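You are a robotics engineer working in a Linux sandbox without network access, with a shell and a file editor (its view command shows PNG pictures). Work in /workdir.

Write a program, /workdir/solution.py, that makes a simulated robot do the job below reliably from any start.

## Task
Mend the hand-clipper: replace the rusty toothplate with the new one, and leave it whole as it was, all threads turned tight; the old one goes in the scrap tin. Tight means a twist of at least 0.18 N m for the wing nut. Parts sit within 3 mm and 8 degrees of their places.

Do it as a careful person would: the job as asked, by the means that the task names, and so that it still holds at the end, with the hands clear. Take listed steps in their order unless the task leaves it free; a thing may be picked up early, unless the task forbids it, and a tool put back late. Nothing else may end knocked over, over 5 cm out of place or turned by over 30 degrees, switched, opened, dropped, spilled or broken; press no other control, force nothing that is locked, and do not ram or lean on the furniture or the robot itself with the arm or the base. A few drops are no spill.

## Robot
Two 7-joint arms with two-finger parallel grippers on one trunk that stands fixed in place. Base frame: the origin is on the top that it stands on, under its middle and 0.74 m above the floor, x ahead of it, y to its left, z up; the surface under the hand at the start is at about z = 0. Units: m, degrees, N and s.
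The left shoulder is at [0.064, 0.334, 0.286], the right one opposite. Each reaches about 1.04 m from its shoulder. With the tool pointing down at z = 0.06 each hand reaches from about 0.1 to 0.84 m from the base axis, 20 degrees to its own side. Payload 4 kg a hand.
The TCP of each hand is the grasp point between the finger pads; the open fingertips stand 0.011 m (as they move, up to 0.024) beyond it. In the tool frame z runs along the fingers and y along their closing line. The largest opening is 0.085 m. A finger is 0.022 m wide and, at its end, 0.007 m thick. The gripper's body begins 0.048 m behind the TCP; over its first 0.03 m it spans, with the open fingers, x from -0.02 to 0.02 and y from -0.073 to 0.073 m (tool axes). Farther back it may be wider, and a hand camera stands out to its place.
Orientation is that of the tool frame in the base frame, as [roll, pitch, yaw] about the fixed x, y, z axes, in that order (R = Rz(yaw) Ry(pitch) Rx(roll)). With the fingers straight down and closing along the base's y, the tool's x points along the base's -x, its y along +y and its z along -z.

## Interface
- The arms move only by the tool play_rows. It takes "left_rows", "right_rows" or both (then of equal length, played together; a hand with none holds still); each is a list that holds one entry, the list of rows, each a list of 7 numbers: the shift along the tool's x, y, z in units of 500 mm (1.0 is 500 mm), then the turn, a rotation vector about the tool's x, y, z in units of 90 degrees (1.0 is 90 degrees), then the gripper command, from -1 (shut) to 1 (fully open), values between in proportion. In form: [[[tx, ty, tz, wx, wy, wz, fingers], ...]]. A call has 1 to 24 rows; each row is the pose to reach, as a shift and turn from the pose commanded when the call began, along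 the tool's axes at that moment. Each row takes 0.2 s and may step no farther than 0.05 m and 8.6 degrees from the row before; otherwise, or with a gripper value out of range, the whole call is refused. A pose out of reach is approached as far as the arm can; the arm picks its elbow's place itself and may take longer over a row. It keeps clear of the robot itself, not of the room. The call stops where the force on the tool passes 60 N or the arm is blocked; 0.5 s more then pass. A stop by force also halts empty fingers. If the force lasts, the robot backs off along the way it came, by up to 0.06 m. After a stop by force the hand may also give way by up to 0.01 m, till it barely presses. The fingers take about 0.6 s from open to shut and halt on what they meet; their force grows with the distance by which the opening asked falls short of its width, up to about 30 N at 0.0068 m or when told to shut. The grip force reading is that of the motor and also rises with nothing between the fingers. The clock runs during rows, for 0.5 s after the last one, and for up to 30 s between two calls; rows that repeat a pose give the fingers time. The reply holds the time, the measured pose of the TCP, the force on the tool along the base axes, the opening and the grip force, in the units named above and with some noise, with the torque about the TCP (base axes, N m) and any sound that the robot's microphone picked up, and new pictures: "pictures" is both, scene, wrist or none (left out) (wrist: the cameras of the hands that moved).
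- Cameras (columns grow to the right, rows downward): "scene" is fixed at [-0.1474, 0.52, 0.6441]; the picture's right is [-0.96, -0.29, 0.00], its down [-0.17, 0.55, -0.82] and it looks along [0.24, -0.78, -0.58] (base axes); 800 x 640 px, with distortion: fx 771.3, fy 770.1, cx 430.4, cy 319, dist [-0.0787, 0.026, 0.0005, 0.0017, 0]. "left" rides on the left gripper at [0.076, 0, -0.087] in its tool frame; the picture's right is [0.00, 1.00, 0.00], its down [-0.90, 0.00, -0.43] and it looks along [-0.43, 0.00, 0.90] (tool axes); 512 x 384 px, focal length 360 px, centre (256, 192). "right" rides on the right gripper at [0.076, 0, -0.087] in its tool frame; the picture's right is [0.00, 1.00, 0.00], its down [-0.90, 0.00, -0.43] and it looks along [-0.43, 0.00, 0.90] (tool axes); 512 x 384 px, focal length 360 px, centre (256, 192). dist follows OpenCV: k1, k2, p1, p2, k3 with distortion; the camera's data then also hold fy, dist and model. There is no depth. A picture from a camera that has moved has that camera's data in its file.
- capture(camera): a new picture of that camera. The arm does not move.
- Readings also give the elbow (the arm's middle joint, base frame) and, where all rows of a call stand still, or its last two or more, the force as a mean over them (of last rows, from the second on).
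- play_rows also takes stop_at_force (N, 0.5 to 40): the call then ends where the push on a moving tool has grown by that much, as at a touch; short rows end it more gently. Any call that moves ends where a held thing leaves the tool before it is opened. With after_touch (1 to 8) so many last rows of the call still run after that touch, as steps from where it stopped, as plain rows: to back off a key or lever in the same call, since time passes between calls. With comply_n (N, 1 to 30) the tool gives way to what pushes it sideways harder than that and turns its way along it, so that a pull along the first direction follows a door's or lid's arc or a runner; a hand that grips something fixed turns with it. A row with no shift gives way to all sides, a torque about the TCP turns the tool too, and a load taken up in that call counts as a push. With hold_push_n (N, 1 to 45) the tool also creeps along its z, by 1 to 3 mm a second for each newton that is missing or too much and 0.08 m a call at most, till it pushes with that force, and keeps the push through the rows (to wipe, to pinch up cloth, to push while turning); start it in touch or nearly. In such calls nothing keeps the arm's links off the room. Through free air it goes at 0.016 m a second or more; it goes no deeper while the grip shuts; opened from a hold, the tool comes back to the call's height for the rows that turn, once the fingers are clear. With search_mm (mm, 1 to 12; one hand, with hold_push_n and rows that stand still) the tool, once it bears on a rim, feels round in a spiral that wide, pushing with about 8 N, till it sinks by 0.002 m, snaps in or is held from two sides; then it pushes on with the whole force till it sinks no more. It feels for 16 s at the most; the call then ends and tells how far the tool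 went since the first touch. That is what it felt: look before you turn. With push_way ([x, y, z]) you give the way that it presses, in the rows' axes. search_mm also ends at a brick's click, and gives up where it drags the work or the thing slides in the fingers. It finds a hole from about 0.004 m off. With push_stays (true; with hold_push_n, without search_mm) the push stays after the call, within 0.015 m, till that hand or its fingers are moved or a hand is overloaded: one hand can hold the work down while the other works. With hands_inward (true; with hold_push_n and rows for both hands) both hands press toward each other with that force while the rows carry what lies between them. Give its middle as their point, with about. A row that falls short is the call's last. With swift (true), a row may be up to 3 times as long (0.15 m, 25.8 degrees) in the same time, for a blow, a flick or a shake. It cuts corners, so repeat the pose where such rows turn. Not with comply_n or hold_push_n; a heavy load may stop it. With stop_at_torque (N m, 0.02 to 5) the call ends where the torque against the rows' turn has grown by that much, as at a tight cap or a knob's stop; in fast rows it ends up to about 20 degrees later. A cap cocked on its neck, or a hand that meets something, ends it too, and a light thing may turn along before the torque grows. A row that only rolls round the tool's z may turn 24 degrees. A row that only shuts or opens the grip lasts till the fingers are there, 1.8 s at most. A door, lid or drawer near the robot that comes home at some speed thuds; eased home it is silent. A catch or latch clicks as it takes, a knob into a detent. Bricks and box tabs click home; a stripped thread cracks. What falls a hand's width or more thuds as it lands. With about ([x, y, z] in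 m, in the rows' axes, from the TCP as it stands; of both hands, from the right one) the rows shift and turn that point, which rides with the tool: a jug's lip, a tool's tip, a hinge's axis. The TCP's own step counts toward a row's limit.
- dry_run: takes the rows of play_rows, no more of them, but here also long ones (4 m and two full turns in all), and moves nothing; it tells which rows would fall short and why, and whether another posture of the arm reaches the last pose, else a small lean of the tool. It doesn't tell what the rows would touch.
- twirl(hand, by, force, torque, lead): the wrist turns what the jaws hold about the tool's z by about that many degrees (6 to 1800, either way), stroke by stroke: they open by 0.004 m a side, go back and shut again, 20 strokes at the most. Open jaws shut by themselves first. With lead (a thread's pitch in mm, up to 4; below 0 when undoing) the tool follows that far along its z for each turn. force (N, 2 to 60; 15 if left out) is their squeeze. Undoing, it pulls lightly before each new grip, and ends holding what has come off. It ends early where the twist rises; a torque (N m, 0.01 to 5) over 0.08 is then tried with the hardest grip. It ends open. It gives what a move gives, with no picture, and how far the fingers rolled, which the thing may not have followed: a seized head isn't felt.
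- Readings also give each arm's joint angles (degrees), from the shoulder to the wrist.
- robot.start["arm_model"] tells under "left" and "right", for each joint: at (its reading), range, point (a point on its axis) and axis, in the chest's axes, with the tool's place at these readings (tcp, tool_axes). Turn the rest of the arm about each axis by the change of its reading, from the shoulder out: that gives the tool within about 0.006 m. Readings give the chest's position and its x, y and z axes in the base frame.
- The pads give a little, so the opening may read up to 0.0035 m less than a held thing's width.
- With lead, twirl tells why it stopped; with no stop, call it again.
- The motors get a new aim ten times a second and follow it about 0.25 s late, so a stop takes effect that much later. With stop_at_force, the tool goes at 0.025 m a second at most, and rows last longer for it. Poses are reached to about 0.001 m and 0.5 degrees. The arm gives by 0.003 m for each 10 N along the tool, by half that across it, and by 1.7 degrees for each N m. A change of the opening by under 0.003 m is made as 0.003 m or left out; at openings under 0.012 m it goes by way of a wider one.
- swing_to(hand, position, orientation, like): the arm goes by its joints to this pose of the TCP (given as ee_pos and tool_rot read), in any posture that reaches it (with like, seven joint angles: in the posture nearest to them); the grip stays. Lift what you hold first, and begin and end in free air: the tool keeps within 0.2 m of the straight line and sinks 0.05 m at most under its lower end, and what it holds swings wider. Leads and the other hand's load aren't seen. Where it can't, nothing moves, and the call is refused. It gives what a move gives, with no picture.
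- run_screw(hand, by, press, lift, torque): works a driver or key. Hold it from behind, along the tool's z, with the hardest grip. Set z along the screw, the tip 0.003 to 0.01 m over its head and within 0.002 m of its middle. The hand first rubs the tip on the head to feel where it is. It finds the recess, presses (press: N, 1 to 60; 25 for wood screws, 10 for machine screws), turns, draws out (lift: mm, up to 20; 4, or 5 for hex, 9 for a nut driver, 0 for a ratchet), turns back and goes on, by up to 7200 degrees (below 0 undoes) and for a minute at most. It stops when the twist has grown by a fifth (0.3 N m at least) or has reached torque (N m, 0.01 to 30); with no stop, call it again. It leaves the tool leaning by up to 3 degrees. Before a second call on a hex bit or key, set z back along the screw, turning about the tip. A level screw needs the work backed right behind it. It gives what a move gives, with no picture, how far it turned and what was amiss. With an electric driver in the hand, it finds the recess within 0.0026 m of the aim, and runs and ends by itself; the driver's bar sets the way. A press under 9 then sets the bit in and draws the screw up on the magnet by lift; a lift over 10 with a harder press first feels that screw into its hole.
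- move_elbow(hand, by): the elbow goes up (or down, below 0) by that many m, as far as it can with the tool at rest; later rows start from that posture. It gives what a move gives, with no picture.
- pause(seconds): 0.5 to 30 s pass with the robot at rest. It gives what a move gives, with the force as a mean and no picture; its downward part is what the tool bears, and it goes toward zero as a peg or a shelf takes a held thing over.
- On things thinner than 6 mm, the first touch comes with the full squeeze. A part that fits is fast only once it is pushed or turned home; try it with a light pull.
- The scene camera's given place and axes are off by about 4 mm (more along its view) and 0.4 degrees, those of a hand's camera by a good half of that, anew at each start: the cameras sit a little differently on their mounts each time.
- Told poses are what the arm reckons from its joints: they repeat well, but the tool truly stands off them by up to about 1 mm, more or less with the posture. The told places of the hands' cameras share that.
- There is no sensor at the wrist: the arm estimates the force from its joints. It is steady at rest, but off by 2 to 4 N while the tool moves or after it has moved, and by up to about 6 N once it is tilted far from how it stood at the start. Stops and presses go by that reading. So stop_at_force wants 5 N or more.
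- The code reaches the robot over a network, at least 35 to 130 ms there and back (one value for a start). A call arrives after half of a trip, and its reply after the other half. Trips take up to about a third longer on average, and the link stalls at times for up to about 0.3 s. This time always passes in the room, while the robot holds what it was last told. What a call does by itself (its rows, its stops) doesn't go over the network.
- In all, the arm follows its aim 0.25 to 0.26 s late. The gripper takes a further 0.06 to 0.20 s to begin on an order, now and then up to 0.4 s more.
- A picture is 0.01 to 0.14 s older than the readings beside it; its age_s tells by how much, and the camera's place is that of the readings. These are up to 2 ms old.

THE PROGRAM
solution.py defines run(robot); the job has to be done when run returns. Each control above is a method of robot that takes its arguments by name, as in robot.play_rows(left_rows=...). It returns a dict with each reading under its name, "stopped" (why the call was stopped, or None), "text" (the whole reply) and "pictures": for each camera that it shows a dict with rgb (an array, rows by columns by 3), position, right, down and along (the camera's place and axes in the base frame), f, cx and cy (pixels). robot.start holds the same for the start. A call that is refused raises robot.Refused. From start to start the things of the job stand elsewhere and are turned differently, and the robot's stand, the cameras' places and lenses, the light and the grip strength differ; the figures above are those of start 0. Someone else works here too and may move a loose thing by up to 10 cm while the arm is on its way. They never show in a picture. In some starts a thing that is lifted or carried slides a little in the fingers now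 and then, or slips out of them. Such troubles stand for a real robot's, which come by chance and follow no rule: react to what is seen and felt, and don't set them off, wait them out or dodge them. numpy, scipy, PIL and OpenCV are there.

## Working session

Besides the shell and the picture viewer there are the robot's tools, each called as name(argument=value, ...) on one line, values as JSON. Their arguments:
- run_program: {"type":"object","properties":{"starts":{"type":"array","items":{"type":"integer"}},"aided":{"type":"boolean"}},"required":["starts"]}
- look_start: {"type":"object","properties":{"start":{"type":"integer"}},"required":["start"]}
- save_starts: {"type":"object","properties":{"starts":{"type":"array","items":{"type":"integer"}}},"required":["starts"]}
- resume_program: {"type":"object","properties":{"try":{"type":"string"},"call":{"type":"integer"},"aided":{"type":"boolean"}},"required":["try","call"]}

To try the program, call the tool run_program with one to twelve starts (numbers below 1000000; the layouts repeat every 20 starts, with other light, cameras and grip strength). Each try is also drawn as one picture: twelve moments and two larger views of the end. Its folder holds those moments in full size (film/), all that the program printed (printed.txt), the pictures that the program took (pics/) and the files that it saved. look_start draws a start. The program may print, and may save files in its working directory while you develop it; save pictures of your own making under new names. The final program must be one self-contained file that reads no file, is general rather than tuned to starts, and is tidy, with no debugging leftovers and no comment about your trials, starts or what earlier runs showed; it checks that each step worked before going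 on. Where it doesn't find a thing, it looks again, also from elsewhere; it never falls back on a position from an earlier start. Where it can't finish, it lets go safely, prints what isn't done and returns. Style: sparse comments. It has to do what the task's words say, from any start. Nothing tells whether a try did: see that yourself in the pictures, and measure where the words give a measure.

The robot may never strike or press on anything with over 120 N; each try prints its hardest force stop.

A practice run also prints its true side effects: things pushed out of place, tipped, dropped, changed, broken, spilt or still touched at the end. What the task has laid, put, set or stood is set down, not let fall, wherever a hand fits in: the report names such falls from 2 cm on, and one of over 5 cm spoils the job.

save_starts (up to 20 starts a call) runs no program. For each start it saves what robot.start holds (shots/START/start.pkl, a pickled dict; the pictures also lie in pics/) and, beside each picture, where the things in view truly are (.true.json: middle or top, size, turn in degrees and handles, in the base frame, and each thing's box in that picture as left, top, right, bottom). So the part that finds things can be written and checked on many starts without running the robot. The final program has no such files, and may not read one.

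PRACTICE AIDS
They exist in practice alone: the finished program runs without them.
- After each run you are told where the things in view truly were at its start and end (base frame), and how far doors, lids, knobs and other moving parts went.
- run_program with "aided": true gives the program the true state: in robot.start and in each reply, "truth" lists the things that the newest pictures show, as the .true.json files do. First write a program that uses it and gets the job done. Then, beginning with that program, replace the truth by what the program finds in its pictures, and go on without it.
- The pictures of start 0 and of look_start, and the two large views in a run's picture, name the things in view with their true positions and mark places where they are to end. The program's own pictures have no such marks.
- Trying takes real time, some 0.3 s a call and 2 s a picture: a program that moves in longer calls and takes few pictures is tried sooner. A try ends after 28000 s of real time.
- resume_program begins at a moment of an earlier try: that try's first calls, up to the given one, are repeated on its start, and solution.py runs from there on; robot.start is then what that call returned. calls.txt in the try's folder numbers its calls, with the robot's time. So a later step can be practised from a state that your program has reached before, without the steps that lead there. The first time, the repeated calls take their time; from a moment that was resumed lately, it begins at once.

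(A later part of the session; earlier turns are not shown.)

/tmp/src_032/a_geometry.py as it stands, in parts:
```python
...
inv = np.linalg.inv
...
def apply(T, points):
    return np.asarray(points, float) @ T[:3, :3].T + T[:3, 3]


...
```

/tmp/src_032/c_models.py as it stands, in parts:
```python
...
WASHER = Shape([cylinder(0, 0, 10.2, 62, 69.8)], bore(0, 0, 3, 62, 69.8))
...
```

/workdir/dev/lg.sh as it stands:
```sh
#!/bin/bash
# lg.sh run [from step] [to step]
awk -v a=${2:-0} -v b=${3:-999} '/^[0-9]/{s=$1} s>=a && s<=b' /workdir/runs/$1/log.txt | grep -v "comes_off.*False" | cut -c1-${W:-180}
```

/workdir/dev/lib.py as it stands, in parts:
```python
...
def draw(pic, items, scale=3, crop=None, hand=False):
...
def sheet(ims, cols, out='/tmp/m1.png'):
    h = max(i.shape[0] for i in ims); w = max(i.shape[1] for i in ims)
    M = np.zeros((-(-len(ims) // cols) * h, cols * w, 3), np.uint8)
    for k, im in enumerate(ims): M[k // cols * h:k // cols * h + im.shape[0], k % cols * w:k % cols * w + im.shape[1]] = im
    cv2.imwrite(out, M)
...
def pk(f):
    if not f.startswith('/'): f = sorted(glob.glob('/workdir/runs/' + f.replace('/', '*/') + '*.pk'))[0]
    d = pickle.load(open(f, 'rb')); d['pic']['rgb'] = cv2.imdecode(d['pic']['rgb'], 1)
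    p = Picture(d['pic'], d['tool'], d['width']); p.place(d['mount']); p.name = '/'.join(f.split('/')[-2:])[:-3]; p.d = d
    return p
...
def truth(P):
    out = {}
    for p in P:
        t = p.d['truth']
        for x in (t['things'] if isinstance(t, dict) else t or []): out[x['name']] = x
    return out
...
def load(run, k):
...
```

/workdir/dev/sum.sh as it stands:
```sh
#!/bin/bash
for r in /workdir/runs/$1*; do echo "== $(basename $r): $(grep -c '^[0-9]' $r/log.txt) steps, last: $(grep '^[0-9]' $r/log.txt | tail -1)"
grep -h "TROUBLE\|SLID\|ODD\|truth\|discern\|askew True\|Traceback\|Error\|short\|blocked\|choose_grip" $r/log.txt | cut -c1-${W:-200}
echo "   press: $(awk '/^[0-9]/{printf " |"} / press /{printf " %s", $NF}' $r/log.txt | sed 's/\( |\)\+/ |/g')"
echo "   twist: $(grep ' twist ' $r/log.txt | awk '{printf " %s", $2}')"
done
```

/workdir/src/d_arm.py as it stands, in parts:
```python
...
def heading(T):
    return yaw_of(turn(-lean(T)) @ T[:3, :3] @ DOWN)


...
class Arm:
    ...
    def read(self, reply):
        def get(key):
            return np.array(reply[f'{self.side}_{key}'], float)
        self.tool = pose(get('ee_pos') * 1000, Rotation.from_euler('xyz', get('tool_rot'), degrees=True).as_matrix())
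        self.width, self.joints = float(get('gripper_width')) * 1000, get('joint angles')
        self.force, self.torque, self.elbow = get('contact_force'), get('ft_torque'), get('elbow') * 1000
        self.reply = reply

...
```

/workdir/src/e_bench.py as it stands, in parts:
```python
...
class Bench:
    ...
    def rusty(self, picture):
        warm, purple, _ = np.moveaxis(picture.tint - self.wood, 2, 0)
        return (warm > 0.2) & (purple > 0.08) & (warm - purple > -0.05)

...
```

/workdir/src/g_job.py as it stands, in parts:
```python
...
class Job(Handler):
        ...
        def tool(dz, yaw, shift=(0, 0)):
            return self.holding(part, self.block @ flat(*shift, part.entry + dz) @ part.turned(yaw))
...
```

```bash
cd /workdir; W=230 dev/sum.sh 034
```

```text
== 034_start60: 20 steps, last: 19 pick up the new toothplate | call 249 t 423 cpu 52
   TROUBLE Trouble('the new toothplate is not where it was') call 221 at (18.0 -179.9 75.9 y154.5 t179.9) olution.py", line 948, in miss
      discern #43 new toothplate [  72.82 -240.41    8.  ] 40.358430550805 score 0.69 cpu 1 [  75.89 -243.2     7.6 ] yaw 81 tilt 0 ([0.075, -0.243, 0.007], 81.0, 0, [0.0, 0.015])
   TROUBLE Trouble('the new toothplate lies where the fingers do not get at it') call 238 at (112.4 -218.4 117.7 y-149.1 t167.5) py", line 1164, in choose_grip
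   TROUBLE Trouble('the new toothplate lies where the fingers do not get at it') call 241 at (112.4 -218.5 135.6 y-149.1 t167.5) py", line 1164, in choose_grip
   TROUBLE Trouble('the new toothplate lies where the fingers do not get at it') call 244 at (112.4 -218.5 135.6 y-149.1 t167.5) py", line 1164, in choose_grip
   TROUBLE Trouble('the new toothplate lies where the fingers do not get at it') call 247 at (112.4 -218.5 135.6 y-149.1 t167.5) py", line 1164, in choose_grip
   TROUBLE Trouble('the new toothplate lies where the fingers do not get at it') call 250 at (112.4 -218.5 135.6 y-149.1 t167.5) py", line 1164, in choose_grip
   press:  |
   twist: 
== 034_start63: 38 steps, last: 37 None | call 629 t 1053 cpu 350
   TROUBLE Slipped('it slipped out of the fingers') call 196 at (277.4 16.6 124.3 y-36.8 t179.6) olution.py", line 556, in play
   truth [('rusty toothplate', [0.281, 0.006, 0.011], -4.0, 0, [0.004, 0.019])]
      discern #39 rusty toothplate [277.25  19.61  20.  ] 130 score 0.00 cpu 62 ([0.281, 0.006, 0.011], -4.0, 0, [0.004, 0.019])
      discern #50 rusty toothplate [561.69  -4.21   8.  ] 40.358430550805 score 0.00 cpu 5 ([0.281, 0.006, 0.011], -4.0, 0, [0.004, 0.019])
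      discern #53 rusty toothplate [621.89   2.91   8.  ] 40.358430550805 score 0.00 cpu 4 ([0.281, 0.006, 0.011], -4.0, 0, [0.004, 0.019])
      discern #56 rusty toothplate [266.48 508.59   8.  ] 40.358430550805 score 0.00 cpu 8 ([0.281, 0.006, 0.011], -4.0, 0, [0.004, 0.019])
      discern #59 rusty toothplate [ 290.17 -260.25   30.  ] 130 score 0.00 cpu 71 ([0.281, 0.006, 0.011], -4.0, 0, [0.004, 0.019])
      discern #62 rusty toothplate [277.1   19.42  -0.  ] 80 score 0.53 cpu 75 [280.72   6.24  11.93] yaw -4 tilt 0 ([0.281, 0.006, 0.011], -4.0, 0, [0.004, 0.019])
   TROUBLE Trouble('the finger lever does not go home') call 397 at (307.8 -263.5 70.2 y-19.6 t179.8) tion.py", line 1468, in put_on
      regard #82 finger lever still 0.42 slid 0.64 d [-0.25  0.04 -0.17] [-0.3   1.62  0.19] SLID true-est [0.2 1.4 0.2] tilt 2
   TROUBLE Slipped('it slipped out of the fingers') call 404 at (150.3 -143.6 34.3 y-122.4 t178.3) olution.py", line 556, in play
   truth [('finger lever', [0.137, -0.151, 0.005], -30.0, 0, [0.0, 0.01]), ('coil spring', [0.145, -0.111, 0.009], -31.0, 27, [0.001, 0.017])]
      discern #87 finger lever [ 146.73 -124.54    8.  ] 100.16195977802212 score 0.53 cpu 59 [ 135.72 -151.64    6.41] yaw -30 tilt 2 ([0.137, -0.151, 0.005], -30.0, 0, [0.0, 0.01])
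   TROUBLE Slipped('it slipped out of the fingers') call 462 at (403.4 -209.5 121.0 y-179.6 t179.7) olution.py", line 556, in play
   truth [('head cover', [0.395, -0.227, 0.011], -20.0, 0, [0.0, 0.022])]
      discern #99 head cover [ 394.67 -233.05    8.  ] 52.31825960572117 score 0.56 cpu 3 [ 394.95 -227.75   11.57] yaw -20 tilt 3 ([0.395, -0.227, 0.011], -20.0, 0, [0.0, 0.022])
   press:  | 0.15 0.25 | -0.18 -0.28 | 3.13 2.63 2.53 2.43 2.23 2.13 | -0.03 | -0.14 -0.14 | 3.34 3.64 3.44 -0.46 -0.66 |
   twist:  0.07 0.25 0.32 0.65
== 034_start65: 28 steps, last: 27 None | call 505 t 824 cpu 50
      regard #27 finger lever still 0.32 slid 0.63 d [-0.31 -0.11  5.16] [-0.08  1.24  0.49] SLID true-est [-1.5  1.1 -0.6] tilt 2
   press:  | 0.03 0.03 | 0.10 0.10 | -0.10 | 9.36 9.36 -0.24 -0.24 | -0.19 |
   twist:  0.15 0.42 0.52 0.65 0.60
== 034_start70: 30 steps, last: 29 None | call 459 t 702 cpu 53
   t353 choose_grip #37 new toothplate (39.9 138.5 -35.0 y-24.1 t0.0) w85.2 (45.3 150.6 31.7 y-114.1 t168.0)   pinch 11.6 lean [10.96 -4.9   0.  ]
   t358 choose_grip #38 new toothplate (40.9 137.2 -35.0 y-24.6 t0.0) w85.2 (46.4 149.3 31.7 y-114.6 t168.0)   pinch 11.6 lean [10.92 -4.99  0.  ]
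   press:  | -0.08 -0.18 | 0.18 0.18 | -0.06 | -0.25 -0.25 | 0.04 |
   twist:  -0.10 0.31 0.40 0.40 0.62
== 034_start75: 28 steps, last: 27 None | call 453 t 740 cpu 59
      regard #15 wing nut still 0.07 slid 0.16 d [-0.05 -0.02 -2.24] [-0.04  0.26 -0.01] SLID true-est [-0.3  1.4 -0.8] tilt 1
   press:  | -0.06 -0.06 | 0.43 0.43 | 0.26 | -0.26 -0.36 | -0.29 |
   twist:  0.12 0.44 0.53 0.63 0.72
== 034_start76: 34 steps, last: 33 None | call 603 t 909 cpu 55
   TROUBLE Trouble('the finger lever does not go home') call 292 at (257.5 -212.8 68.4 y107.2 t179.9) tion.py", line 1468, in put_on
      askew True elbow off 199 roll off -36 [ 32.5  66.2 -59.2  75.6  57.2  69.4 175.1] (356.7 -162.4 44.7 y179.6 t179.9)
   TROUBLE Trouble('the washer does not go on') call 469 at (242.8 -164.1 109.6 y-82.7 t179.7) tion.py", line 1454, in put_on
   press:  | -0.04 -0.04 | 0.14 0.14 | 6.09 6.39 6.29 5.49 2.89 1.69 | 0.19 | -0.27 -0.27 | -0.78 |
   twist:  0.14 0.19 0.41 0.48 0.59 0.66
== 034_start77: 28 steps, last: 27 None | call 463 t 751 cpu 54
   press:  | 0.26 0.26 | -0.05 -0.15 | -0.13 | -0.32 -0.42 | -0.62 |
   twist:  0.05 0.55 0.74
== 034_start79: 30 steps, last: 29 None | call 490 t 775 cpu 65
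   t375 choose_grip #37 new toothplate (146.4 -26.5 -35.0 y58.5 t0.0) w85.3 (135.1 -19.6 31.7 y148.5 t168.0)   pinch 11.6 lean [ 6.27 10.23  0.  ]
   t378 choose_grip #38 new toothplate (146.6 -25.9 -35.0 y58.5 t0.0) w85.3 (135.3 -19.0 31.7 y148.5 t168.0)   pinch 11.6 lean [ 6.27 10.23  0.  ]
   press:  | -0.23 -0.03 | -0.11 -0.21 | -0.09 | -0.76 -0.56 | -0.60 |
   twist:  0.11 0.13 0.32 0.51 0.58 0.55 0.97
```

```bash
cd /workdir && W=200 dev/lg.sh 034_start76 18 29 | grep -v "block 0\|play {'stop_at_force': 8}"
```

```text
18 put on the finger lever | call 269 t 429 cpu 42
      regard #50 finger lever still 0.74 slid 0.74 d [ 0.   -0.07 -0.22] [-0.07 -0.31 -0.02]  true-est [-0.9  0.5 -0.3] tilt 0
      regard #51 finger lever still 0.73 slid 0.73 d [-0.01 -0.07 -0.17] [-0.06 -0.3  -0.05]  true-est [-0.1  0.3 -0.3] tilt 0
      play {'stop_at_force': 5} None at [ 256.7 -212.6   95.8] goal [ 257.08 -212.61   96.21] F [-1.1 -1.  -1.5] tq [ 0.15 -0.43  0.23] q7 -165.3 []
      play {'stop_at_force': 5} touch at [ 257.2 -213.    72.8] goal [ 257.08 -212.61   64.71] F [ 0.2 -1.1 -0.1] tq [ 0.18 -0.26  0.13] q7 -164.7 []
   t445 press #51  w9.7 6.09  
      play {'stop_at_force': 5} touch at [ 256.9 -213.1   73.1] goal [ 257.08 -213.71   64.71] F [-1.6  0.9  0.6] tq [ 0.04 -0.38  0.07] q7 -164.7 []
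   t448 press #51  w9.7 6.39  
      play {'stop_at_force': 5} touch at [ 256.4 -212.7   73. ] goal [ 255.98 -212.6    64.71] F [-1.4 -0.6 -0.1] tq [-0.05 -0.48  0.  ] q7 -164.6 []
   t451 press #51  w9.7 6.29  
      play {'stop_at_force': 5} touch at [ 257.2 -211.8   72.2] goal [ 257.08 -211.51   64.71] F [ 0.5 -2.2 -1.9] tq [ 0.15 -0.16  0.1 ] q7 -164.5 []
   t453 press #51  w9.7 5.49  
      play {'stop_at_force': 5} touch at [ 257.5 -212.3   69.6] goal [ 258.18 -212.61   64.71] F [ 0.3 -0.8 -0.8] tq [ 0.12 -0.15  0.13] q7 -164.3 []
   t456 press #51  w9.7 2.89  
      play {'stop_at_force': 5} touch at [ 257.5 -212.8   68.4] goal [ 257.08 -212.61   64.71] F [-0.6 -0.7 -1.4] tq [ 0.14 -0.46  0.02] q7 -164.4 []
   t458 press #51  w9.7 1.69  
   TROUBLE Trouble('the finger lever does not go home') call 292 at (257.5 -212.8 68.4 y107.2 t179.9) tion.py", line 1468, in put_on
      play {'stop_at_force': 20} None at [ 258.  -213.   127.9] goal [ 257.88 -212.61  128.29] F [-0.5 -1.3 -3.6] tq [ 0.16 -0.16 -0.19] q7 -165.6 []
19 lay the finger lever aside | call 293 t 461 cpu 43
   t462 parking #51 finger lever (241.1 -165.4 61.3 y-0.0 t0.4) w9.7 (274.2 -25.1 -41.5 y59.9 t0.0)  
      regard #52 finger lever still 0.58 slid 0.71 d [-0.04 -0.26  0.01] [0.3  1.05 0.17]  true-est [-0.7  0.3  0.4] tilt 1
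      play {'stop_at_force': 5} touch at [323.2 -34.3  24.8] goal [323.49 -34.31  18.21] F [-0.9 -1.8 -2.3] tq [ 0.35 -0.38  0.11] q7 86.6 []
   t479 set_down #52 finger lever (274.2 -25.1 -41.5 y59.9 t0.0) w20.0 None  
   t480 spot #53 finger lever (274.2 -25.9 -41.5 y59.8 t0.0) w20.0 True  score 0.70
20 pick up the finger lever | call 303 t 480 cpu 45
   t484 spot #54 finger lever (274.5 -25.7 -41.5 y59.8 t0.0) w85.3 True  score 0.75
   t495 pick #55 finger lever (275.0 -25.2 -29.0 y59.8 t0.1) w9.7 None  score 0.53
21 put on the finger lever | call 315 t 495 cpu 46
      regard #56 finger lever still 0.60 slid 0.67 d [-0.16  0.13 -0.58] [-0.08 -1.69 -0.2 ]  true-est [-0.3  1.5 -0.6] tilt 0
      regard #57 finger lever still 0.59 slid 0.66 d [-0.19  0.13 -0.54] [-0.07 -1.85 -0.2 ]  true-est [-0.2  1.5 -0.3] tilt 0
      play {'stop_at_force': 5} None at [ 258.1 -213.2   96.6] goal [ 257.82 -213.31   97.01] F [-0.8 -0.1 -1.3] tq [ 0.01 -0.27  0.11] q7 164.7 []
      play {'stop_at_force': 5} touch at [ 258.2 -213.4   67.7] goal [ 257.82 -213.31   65.51] F [-0.8  1.   0.2] tq [-0.23 -0.27  0.17] q7 163.7 []
   t513 press #57  w9.7 0.19  
   t516 spot #58 finger lever (240.9 -164.7 -0.0 y-0.1 t0.0) w85.3 True  score 0.63
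   t516 spot #58 spring (239.9 -164.8 -0.0 y-0.7 t0.0) w85.3 True  score 0.54
22 pick up the head cover | call 333 t 516 cpu 47
   t520 spot #59 head cover (356.6 -162.9 -40.0 y-0.4 t0.0) w85.3 True  score 0.79
   t530 pick #60 head cover (357.0 -162.6 -27.8 y-0.5 t0.2) w42.8 None  score 0.64
23 put on the head cover | call 344 t 530 cpu 47
      askew True elbow off 199 roll off -36 [ 32.5  66.2 -59.2  75.6  57.2  69.4 175.1] (356.7 -162.4 44.7 y179.6 t179.9)
      regard #61 head cover still 0.77 slid 0.77 d [-0.09 -0.    0.07] [-0.1  -0.16  0.08]  true-est [-0.7  0.8 -0.3] tilt 0
      regard #62 head cover still 0.75 slid 0.76 d [-0.06 -0.01  0.04] [-0.1  -0.12  0.06]  true-est [0.  0.2 0.4] tilt 0
      play {'stop_at_force': 11} None at [ 240.2 -164.8   85.7] goal [ 240.38 -165.03   85.87] F [-1.  -1.7 -2. ] tq [ 0.24 -0.42  0.27] q7 -148.3 []
      play {'stop_at_force': 5} None at [ 240.2 -164.8   72.3] goal [ 240.38 -165.03   70.57] F [-1.1  0.6  1.8] tq [ 0.05 -0.39  0.21] q7 -147.9 []
   t559 press #62  w42.8 -0.27  
      play {'stop_at_force': 5} None at [ 239.7 -164.7   72.3] goal [ 240.38 -164.53   70.57] F [-1.6 -2.3  2. ] tq [ 0.06 -0.29  0.15] q7 -147.8 []
   t562 press #62  w42.8 -0.27  
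   t565 spot #63 head cover (240.2 -164.3 -0.0 y-0.2 t0.0) w85.3 True  score 0.74
24 pick up the washer | call 369 t 565 cpu 48
   t569 spot #64 washer (139.9 -165.2 -62.0 y12.5 t0.0) w85.3 True  score 0.81
   t584 pick #65 washer (138.6 -165.1 -49.7 y12.0 t0.2) w18.3 None  score 0.11
25 put on the washer | call 386 t 584 cpu 48
      regard #66 washer still 0.29 slid 0.31 d [-0.07 -0.    0.49] [ 0.04  0.42 -0.  ]  true-est [ 1.7  1.7 -0. ] tilt 0
      regard #67 washer still 0.28 slid 0.33 d [-0.1  -0.01  0.61] [ 0.06  0.41 -0.  ]  true-est [1.8 1.5 0.4] tilt 0
      play {'stop_at_force': 11} touch at [ 241.7 -166.2  104.3] goal [ 241.55 -165.92   97.21] F [-1.1  0.  -0.9] tq [-0.01 -0.42  0.05] q7 -123.1 []
      regard #68 washer still 0.29 slid 0.30 d [-0.08 -0.    0.47] [ 0.04  0.44 -0.  ]  true-est [2.1 1.  0.2] tilt 0
      play {'stop_at_force': 11} touch at [ 241.3 -166.8  104.3] goal [ 241.48 -166.8    97.21] F [-0.3  0.4 -1.6] tq [ 0.04 -0.26  0.04] q7 -123.1 []
      regard #69 washer still 0.29 slid 0.32 d [-0.08 -0.    0.57] [ 0.05  0.5  -0.  ]  true-est [2.3 1.4 0.8] tilt 0
      play {'stop_at_force': 11} touch at [ 239.9 -166.1  104.2] goal [ 240.45 -165.93   97.21] F [-1.   1.6 -0.7] tq [-0.23 -0.32  0.1 ] q7 -123.2 []
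      regard #70 washer still 0.29 slid 0.32 d [-0.08 -0.    0.56] [ 0.05  0.5  -0.  ]  true-est [2.4 1.5 0.2] tilt 0
      play {'stop_at_force': 11} touch at [ 241.7 -164.5  104.3] goal [ 241.57 -164.76   97.21] F [-1.4 -0.7 -0.9] tq [ 0.15 -0.51  0.1 ] q7 -123.4 []
      regard #71 washer still 0.29 slid 0.31 d [-0.09 -0.01  0.61] [ 0.05  0.5  -0.  ]  true-est [2.3 1.6 0.5] tilt 0
      play {'stop_at_force': 11} touch at [ 242.4 -165.7  104.2] goal [ 242.45 -165.79   97.21] F [ 0.  -0.4 -0.7] tq [ 0.23 -0.23  0.09] q7 -122.9 []
      regard #72 washer still 0.30 slid 0.31 d [-0.09 -0.01  0.48] [0.04 0.39 0.  ]  true-est [1.6 0.7 0.2] tilt 0
      play {'stop_at_force': 11} touch at [ 242.4 -167.   104.3] goal [ 242.81 -167.23   97.21] F [ 0.9  1.6 -1.4] tq [-0.05 -0.1   0.02] q7 -123.0 []
      regard #73 washer still 0.29 slid 0.31 d [0.01 0.   0.21] [ 0.06  0.62 -0.  ]  true-est [2.1 1.2 0.3] tilt 0
      play {'stop_at_force': 11} touch at [ 240.4 -166.9  104.4] goal [ 240.31 -167.11   97.21] F [ 0.1 -0.4 -1.6] tq [ 0.12 -0.24  0.03] q7 -123.6 []
      regard #74 washer still 0.29 slid 0.32 d [-0.09 -0.01  0.52] [ 0.05  0.52 -0.  ]  true-est [ 1.8  1.7 -0.1] tilt 0
      play {'stop_at_force': 11} touch at [ 240.1 -165.3  104.1] goal [ 240.23 -164.82   97.21] F [-0.6 -0.3 -0.4] tq [ 0.03 -0.15  0.15] q7 -123.3 []
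      regard #75 washer still 0.29 slid 0.31 d [-0.09 -0.    0.54] [0.04 0.51 0.  ]  true-est [2.3 1.5 0.2] tilt 0
      play {'stop_at_force': 11} touch at [ 242.9 -164.3  104.1] goal [ 243.02 -164.55   97.21] F [-1.  -1.1 -2.1] tq [ 0.13 -0.34  0.08] q7 -122.6 []
   TROUBLE Trouble('the washer does not go on') call 469 at (242.8 -164.1 109.6 y-82.7 t179.7) tion.py", line 1454, in put_on
      play {'stop_at_force': 20} None at [ 242.9 -164.6  135.1] goal [ 243.02 -164.55  135.  ] F [-0.4 -0.9 -2.6] tq [ 0.15 -0.36 -0.06] q7 -123.0 []
26 lay the washer aside | call 470 t 672 cpu 50
   t673 parking #75 washer (241.7 -163.4 46.7 y-0.3 t0.2) w18.3 (344.0 -164.0 -62.0 y-0.1 t0.0)  
      regard #76 washer still 0.33 slid 0.34 d [ 0.08 -0.   -0.04] [0.02 0.51 0.  ]  true-est [2.5 1.  0.3] tilt 1
      play {'stop_at_force': 5} touch at [ 345.2 -165.4   26.2] goal [ 345.   -164.8    19.21] F [-1.5 -0.7  0.2] tq [ 0.15 -0.42  0.09] q7 -112.4 []
   t680 set_down #76 washer (344.0 -164.0 -62.0 y-0.1 t0.0) w33.6 None  
   t681 spot #77 washer (346.3 -163.4 -62.0 y10.1 t0.0) w33.6 True  score 0.81
27 pick up the washer | call 479 t 681 cpu 50
   t684 spot #78 washer (346.6 -163.2 -62.0 y20.4 t0.0) w85.3 True  score 0.82
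   t694 pick #79 washer (346.5 -164.5 -49.1 y20.1 t0.2) w20.0 None  score 0.47
28 put on the washer | call 490 t 694 cpu 51
      regard #80 washer still 0.78 slid 0.78 d [-0.29 -0.01  0.35] [-0.01 -0.15  0.  ]  true-est [-0.4  0.8  0.5] tilt 0
      regard #81 washer still 0.77 slid 0.77 d [-0.28 -0.01  0.34] [-0.03 -0.04  0.  ]  true-est [-0.3  0.1  0.1] tilt 0
      play {'stop_at_force': 11} None at [ 240.5 -164.9   96.7] goal [ 240.27 -164.62   96.68] F [-0.2 -0.3 -1.7] tq [-0.13 -0.19  0.07] q7 -146.4 []
      play {'stop_at_force': 5} None at [ 240.  -164.6   86.9] goal [ 240.27 -164.62   85.68] F [-1.  -0.6  3.4] tq [ 0.21 -0.34  0.04] q7 -146.1 []
   t708 press #81  w20.0 -0.78  
   t712 spot #82 washer (240.5 -164.8 0.0 y28.9 t0.0) w85.3 True  score 0.74
29 pick up the wing nut | call 508 t 712 cpu 51
   t722 spot #83 wing nut (225.5 -56.5 -70.0 y-20.9 t0.0) w85.3 True  score 0.65
   t732 pick #84 wing nut (226.0 -56.4 -58.3 y-20.3 t0.1) w14.0 None  score 0.60
```

```bash
cd /workdir && cat > /tmp/v.py <<'E'
exec(open('/workdir/dev/lib.py').read())
ims=[]
for k in ('064','065','066','067','079','080'):
    p = pk(f'034_start76/{k}'); st=p.d['state']; T=st['parts']['washer'][0]
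    if k=='065': 
        q=pk('034_start76/066'); T2 = p.tool @ inv(q.tool) @ q.d['state']['parts']['washer'][0]
        ims.append(draw(p,[(WASHER,T),(WASHER,T2)],4,(128,96)))
    else: ims.append(draw(p,[(WASHER,T)],4,(128,96)))
    print(k, p.tool[:3,3], heading(p.tool), p.width, apply(T,WASHER.middle), truth([p]).get('brass washer'))
sheet(ims,3)
E
python /tmp/v.py; grep -h " pick .*washer" runs/03*/log.txt | awk '{print $(NF-3), $NF}' | tr '\n' ';'
```

```text
064 [ 139.32 -163.31   71.14] -118.82077436161298 85.3 [ 139.86 -164.55    3.9 ] {'name': 'brass washer', 'centre': [0.14, -0.165, 0.004], 'size': [0.02, 0.02, 0.008], 'yaw': 0.0, 'tilt': 0, 'foot_top_z': [0.0, 0.008]}
065 [ 140.4  -165.53   26.21] -107.28808012480955 18.3 [ 139.86 -165.22    3.9 ] {'name': 'brass washer', 'centre': [0.141, -0.163, 0.004], 'size': [0.02, 0.02, 0.008], 'yaw': 4.0, 'tilt': 0, 'foot_top_z': [0.0, 0.008]}
066 [ 242.22 -166.52  117.31] -119.08426631914108 18.3 [ 241.25 -165.68   95.  ] {'name': 'brass washer', 'centre': [0.243, -0.164, 0.095], 'size': [0.02, 0.02, 0.008], 'yaw': -8.0, 'tilt': 0, 'foot_top_z': [0.091, 0.099]}
067 [ 242.16 -166.36  106.95] -119.56229254555942 18.3 [ 241.2  -165.52   84.64] {'name': 'brass washer', 'centre': [0.243, -0.164, 0.085], 'size': [0.02, 0.02, 0.008], 'yaw': -8.0, 'tilt': 0, 'foot_top_z': [0.081, 0.089]}
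079 [ 346.94 -162.63   25.68] -99.55326443669506 20.0 [ 346.61 -163.21    3.9 ] {'name': 'brass washer', 'centre': [0.346, -0.163, 0.004], 'size': [0.02, 0.02, 0.008], 'yaw': -7.0, 'tilt': 0, 'foot_top_z': [0.0, 0.008]}
080 [ 240.49 -164.16  118.26] -89.71053821590186 20.0 [ 240.45 -164.76   96.48] {'name': 'brass washer', 'centre': [0.24, -0.164, 0.097], 'size': [0.02, 0.02, 0.008], 'yaw': 2.0, 'tilt': 0, 'foot_top_z': [0.093, 0.101]}
w20.1 0.58;t 40;w19.7 0.59;w20.1 0.48;t 70;w19.7 0.58;w20.0 0.55;t 45;w18.7 0.69;w20.0 0.61;t 42;w19.2 0.77;w20.0 0.57;t 45;w19.5 0.76;w20.0 0.54;t 46;w19.2 0.73;w20.0 0.62;t 55;w20.0 0.76;w20.0 0.56;t 44;w20.0 0.55;w19.9 0.62;t 51;w19.2 0.69;w19.9 0.52;t 43;w19.1 0.68;w20.1 0.52;t 190;w18.5 0.68;w20.1 0.66;t 50;w20.1 0.69;w20.1 0.61;t 46;w18.3 0.73;w20.0 0.59;w19.9 0.50;t 346;w18.5 0.53;w20.0 0.48;t 45;w19.2 0.71;w18.4 0.65;t 48;w18.8 0.80;w18.3 0.58;t 54;w19.5 0.40;w20.0 0.65;t 48;w18.3 0.11;t 50;w20.0 0.47;w20.0 0.53;t 49;w18.3 0.60;w20.0 0.47;t 60;w18.7 0.69;
```

View /tmp/m1.png

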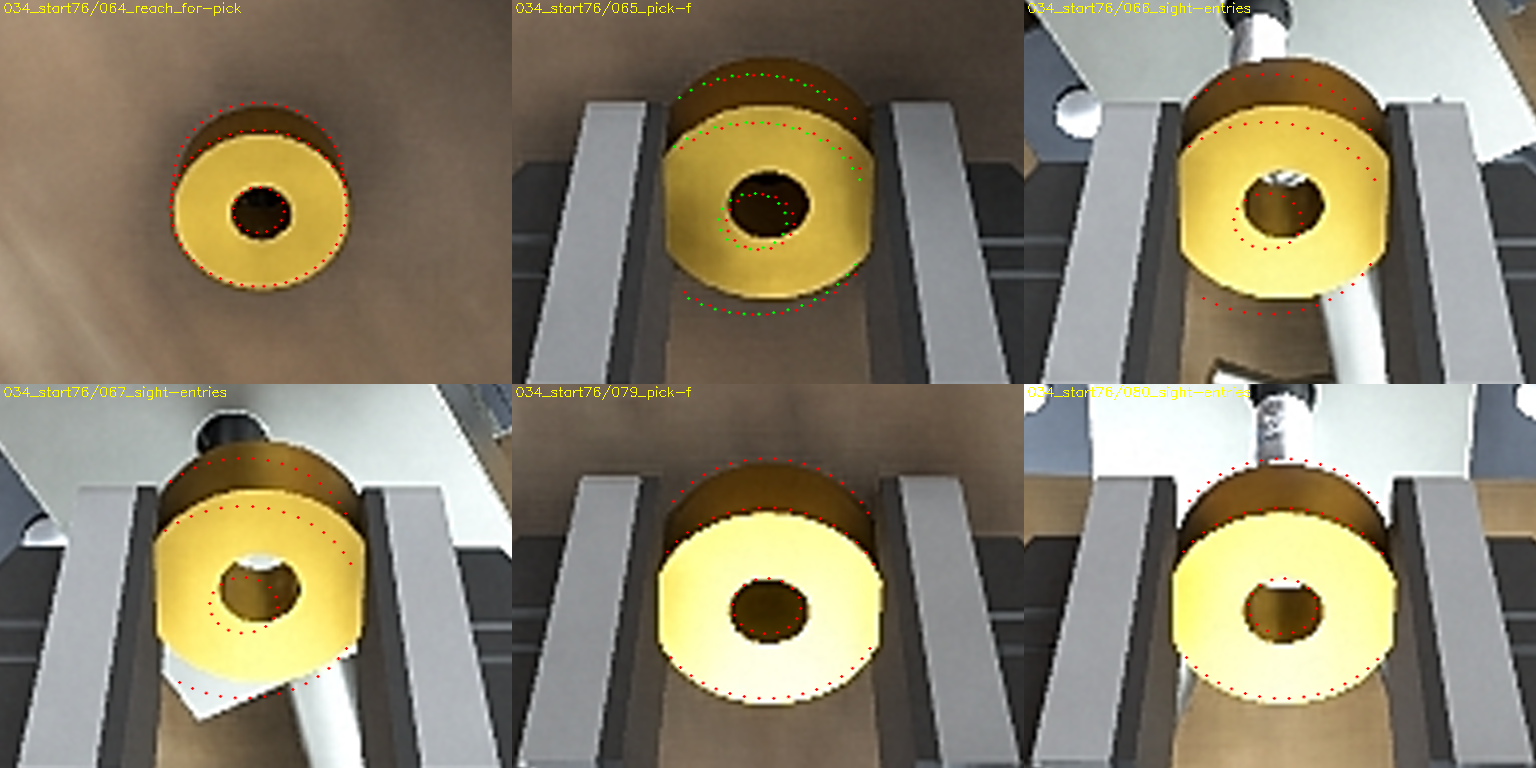

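```bash
cd /workdir && W=200 dev/lg.sh 034_start63 12 16; cat > /tmp/v.py <<'E'
exec(open('/workdir/dev/lib.py').read())
job = load('034_start63', 13); part=job.old
d = pickle.load(open('/workdir/runs/034_start63/discern039.dc','rb'))
P=[pk(f'034_start63/{k:03d}') for k in (37,38,39)]
ims=[]
for p in P:
    im=p.rgb[...,::-1].copy(); im[job.bench.rusty(p)]=(0,255,0); ims.append(im)
sheet([p.rgb[...,::-1] for p in P]+ims,3)
E
python /tmp/v.py
```

```text
12 put the rusty toothplate in the tin | call 193 t 334 cpu 38
   TROUBLE Slipped('it slipped out of the fingers') call 196 at (277.4 16.6 124.3 y-36.8 t179.6) olution.py", line 556, in play
      play {'stop_at_force': 20} None at [277.4  16.2 135.1] goal [277.4  16.6 135. ] F [ 0.  -0.3 -0.7] tq [ 0.01 -0.06 -0.11] q7 -136.2 []
   truth [('rusty toothplate', [0.281, 0.006, 0.011], -4.0, 0, [0.004, 0.019])]
13 find the rusty toothplate | call 199 t 340 cpu 38
      discern #39 rusty toothplate [277.25  19.61  20.  ] 130 score 0.00 cpu 62 ([0.281, 0.006, 0.011], -4.0, 0, [0.004, 0.019])
      discern #50 rusty toothplate [561.69  -4.21   8.  ] 40.358430550805 score 0.00 cpu 5 ([0.281, 0.006, 0.011], -4.0, 0, [0.004, 0.019])
      discern #53 rusty toothplate [621.89   2.91   8.  ] 40.358430550805 score 0.00 cpu 4 ([0.281, 0.006, 0.011], -4.0, 0, [0.004, 0.019])
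      discern #56 rusty toothplate [266.48 508.59   8.  ] 40.358430550805 score 0.00 cpu 8 ([0.281, 0.006, 0.011], -4.0, 0, [0.004, 0.019])
      discern #59 rusty toothplate [ 290.17 -260.25   30.  ] 130 score 0.00 cpu 71 ([0.281, 0.006, 0.011], -4.0, 0, [0.004, 0.019])
      discern #62 rusty toothplate [277.1   19.42  -0.  ] 80 score 0.53 cpu 75 [280.72   6.24  11.93] yaw -4 tilt 0 ([0.281, 0.006, 0.011], -4.0, 0, [0.004, 0.019])
   t526 recover #62 rusty toothplate (279.2 -14.9 -30.1 y-4.1 t0.1) w85.2 None   fitted False astray True
14 pick up the rusty toothplate | call 274 t 526 cpu 269
   t559 spot #63 rusty toothplate (279.5 -14.8 -30.1 y-4.2 t0.1) w85.2 True  score 0.54
   t570 pick #64 rusty toothplate (280.2 -14.7 -18.3 y-3.3 t0.2) w12.0 None  score 0.32
15 put the rusty toothplate in the tin | call 286 t 570 cpu 270
   t572 find_tin #65  w12.0 True  
      regard #66 rusty toothplate still 0.44 slid 0.45 d [ 0.2  -0.03 -0.32] [0.15 0.43 0.01]  true-est [ 0.3  0.2 -0.5] tilt 0
      play {'stop_at_force': 5} touch at [279.   15.9  34.9] goal [278.66  16.06  27.17] F [-0.2 -1.5  1.2] tq [-0.08 -0.12  0.13] q7 32.7 []
   t580 set_down #66 rusty toothplate (277.7 -2.0 -31.0 y-3.4 t0.2) w24.0 None  
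   t583 find_tin #67  w85.2 True  
   t583 check_tin #67  w85.2 None  
16 pick up the new toothplate | call 298 t 583 cpu 275
   t587 spot #68 new toothplate (345.9 -99.6 -35.0 y-127.5 t0.0) w85.2 True  score 0.58
   t595 pick #69 new toothplate (346.8 -99.8 -22.6 y-127.2 t0.1) w12.0 None  score 0.35
```

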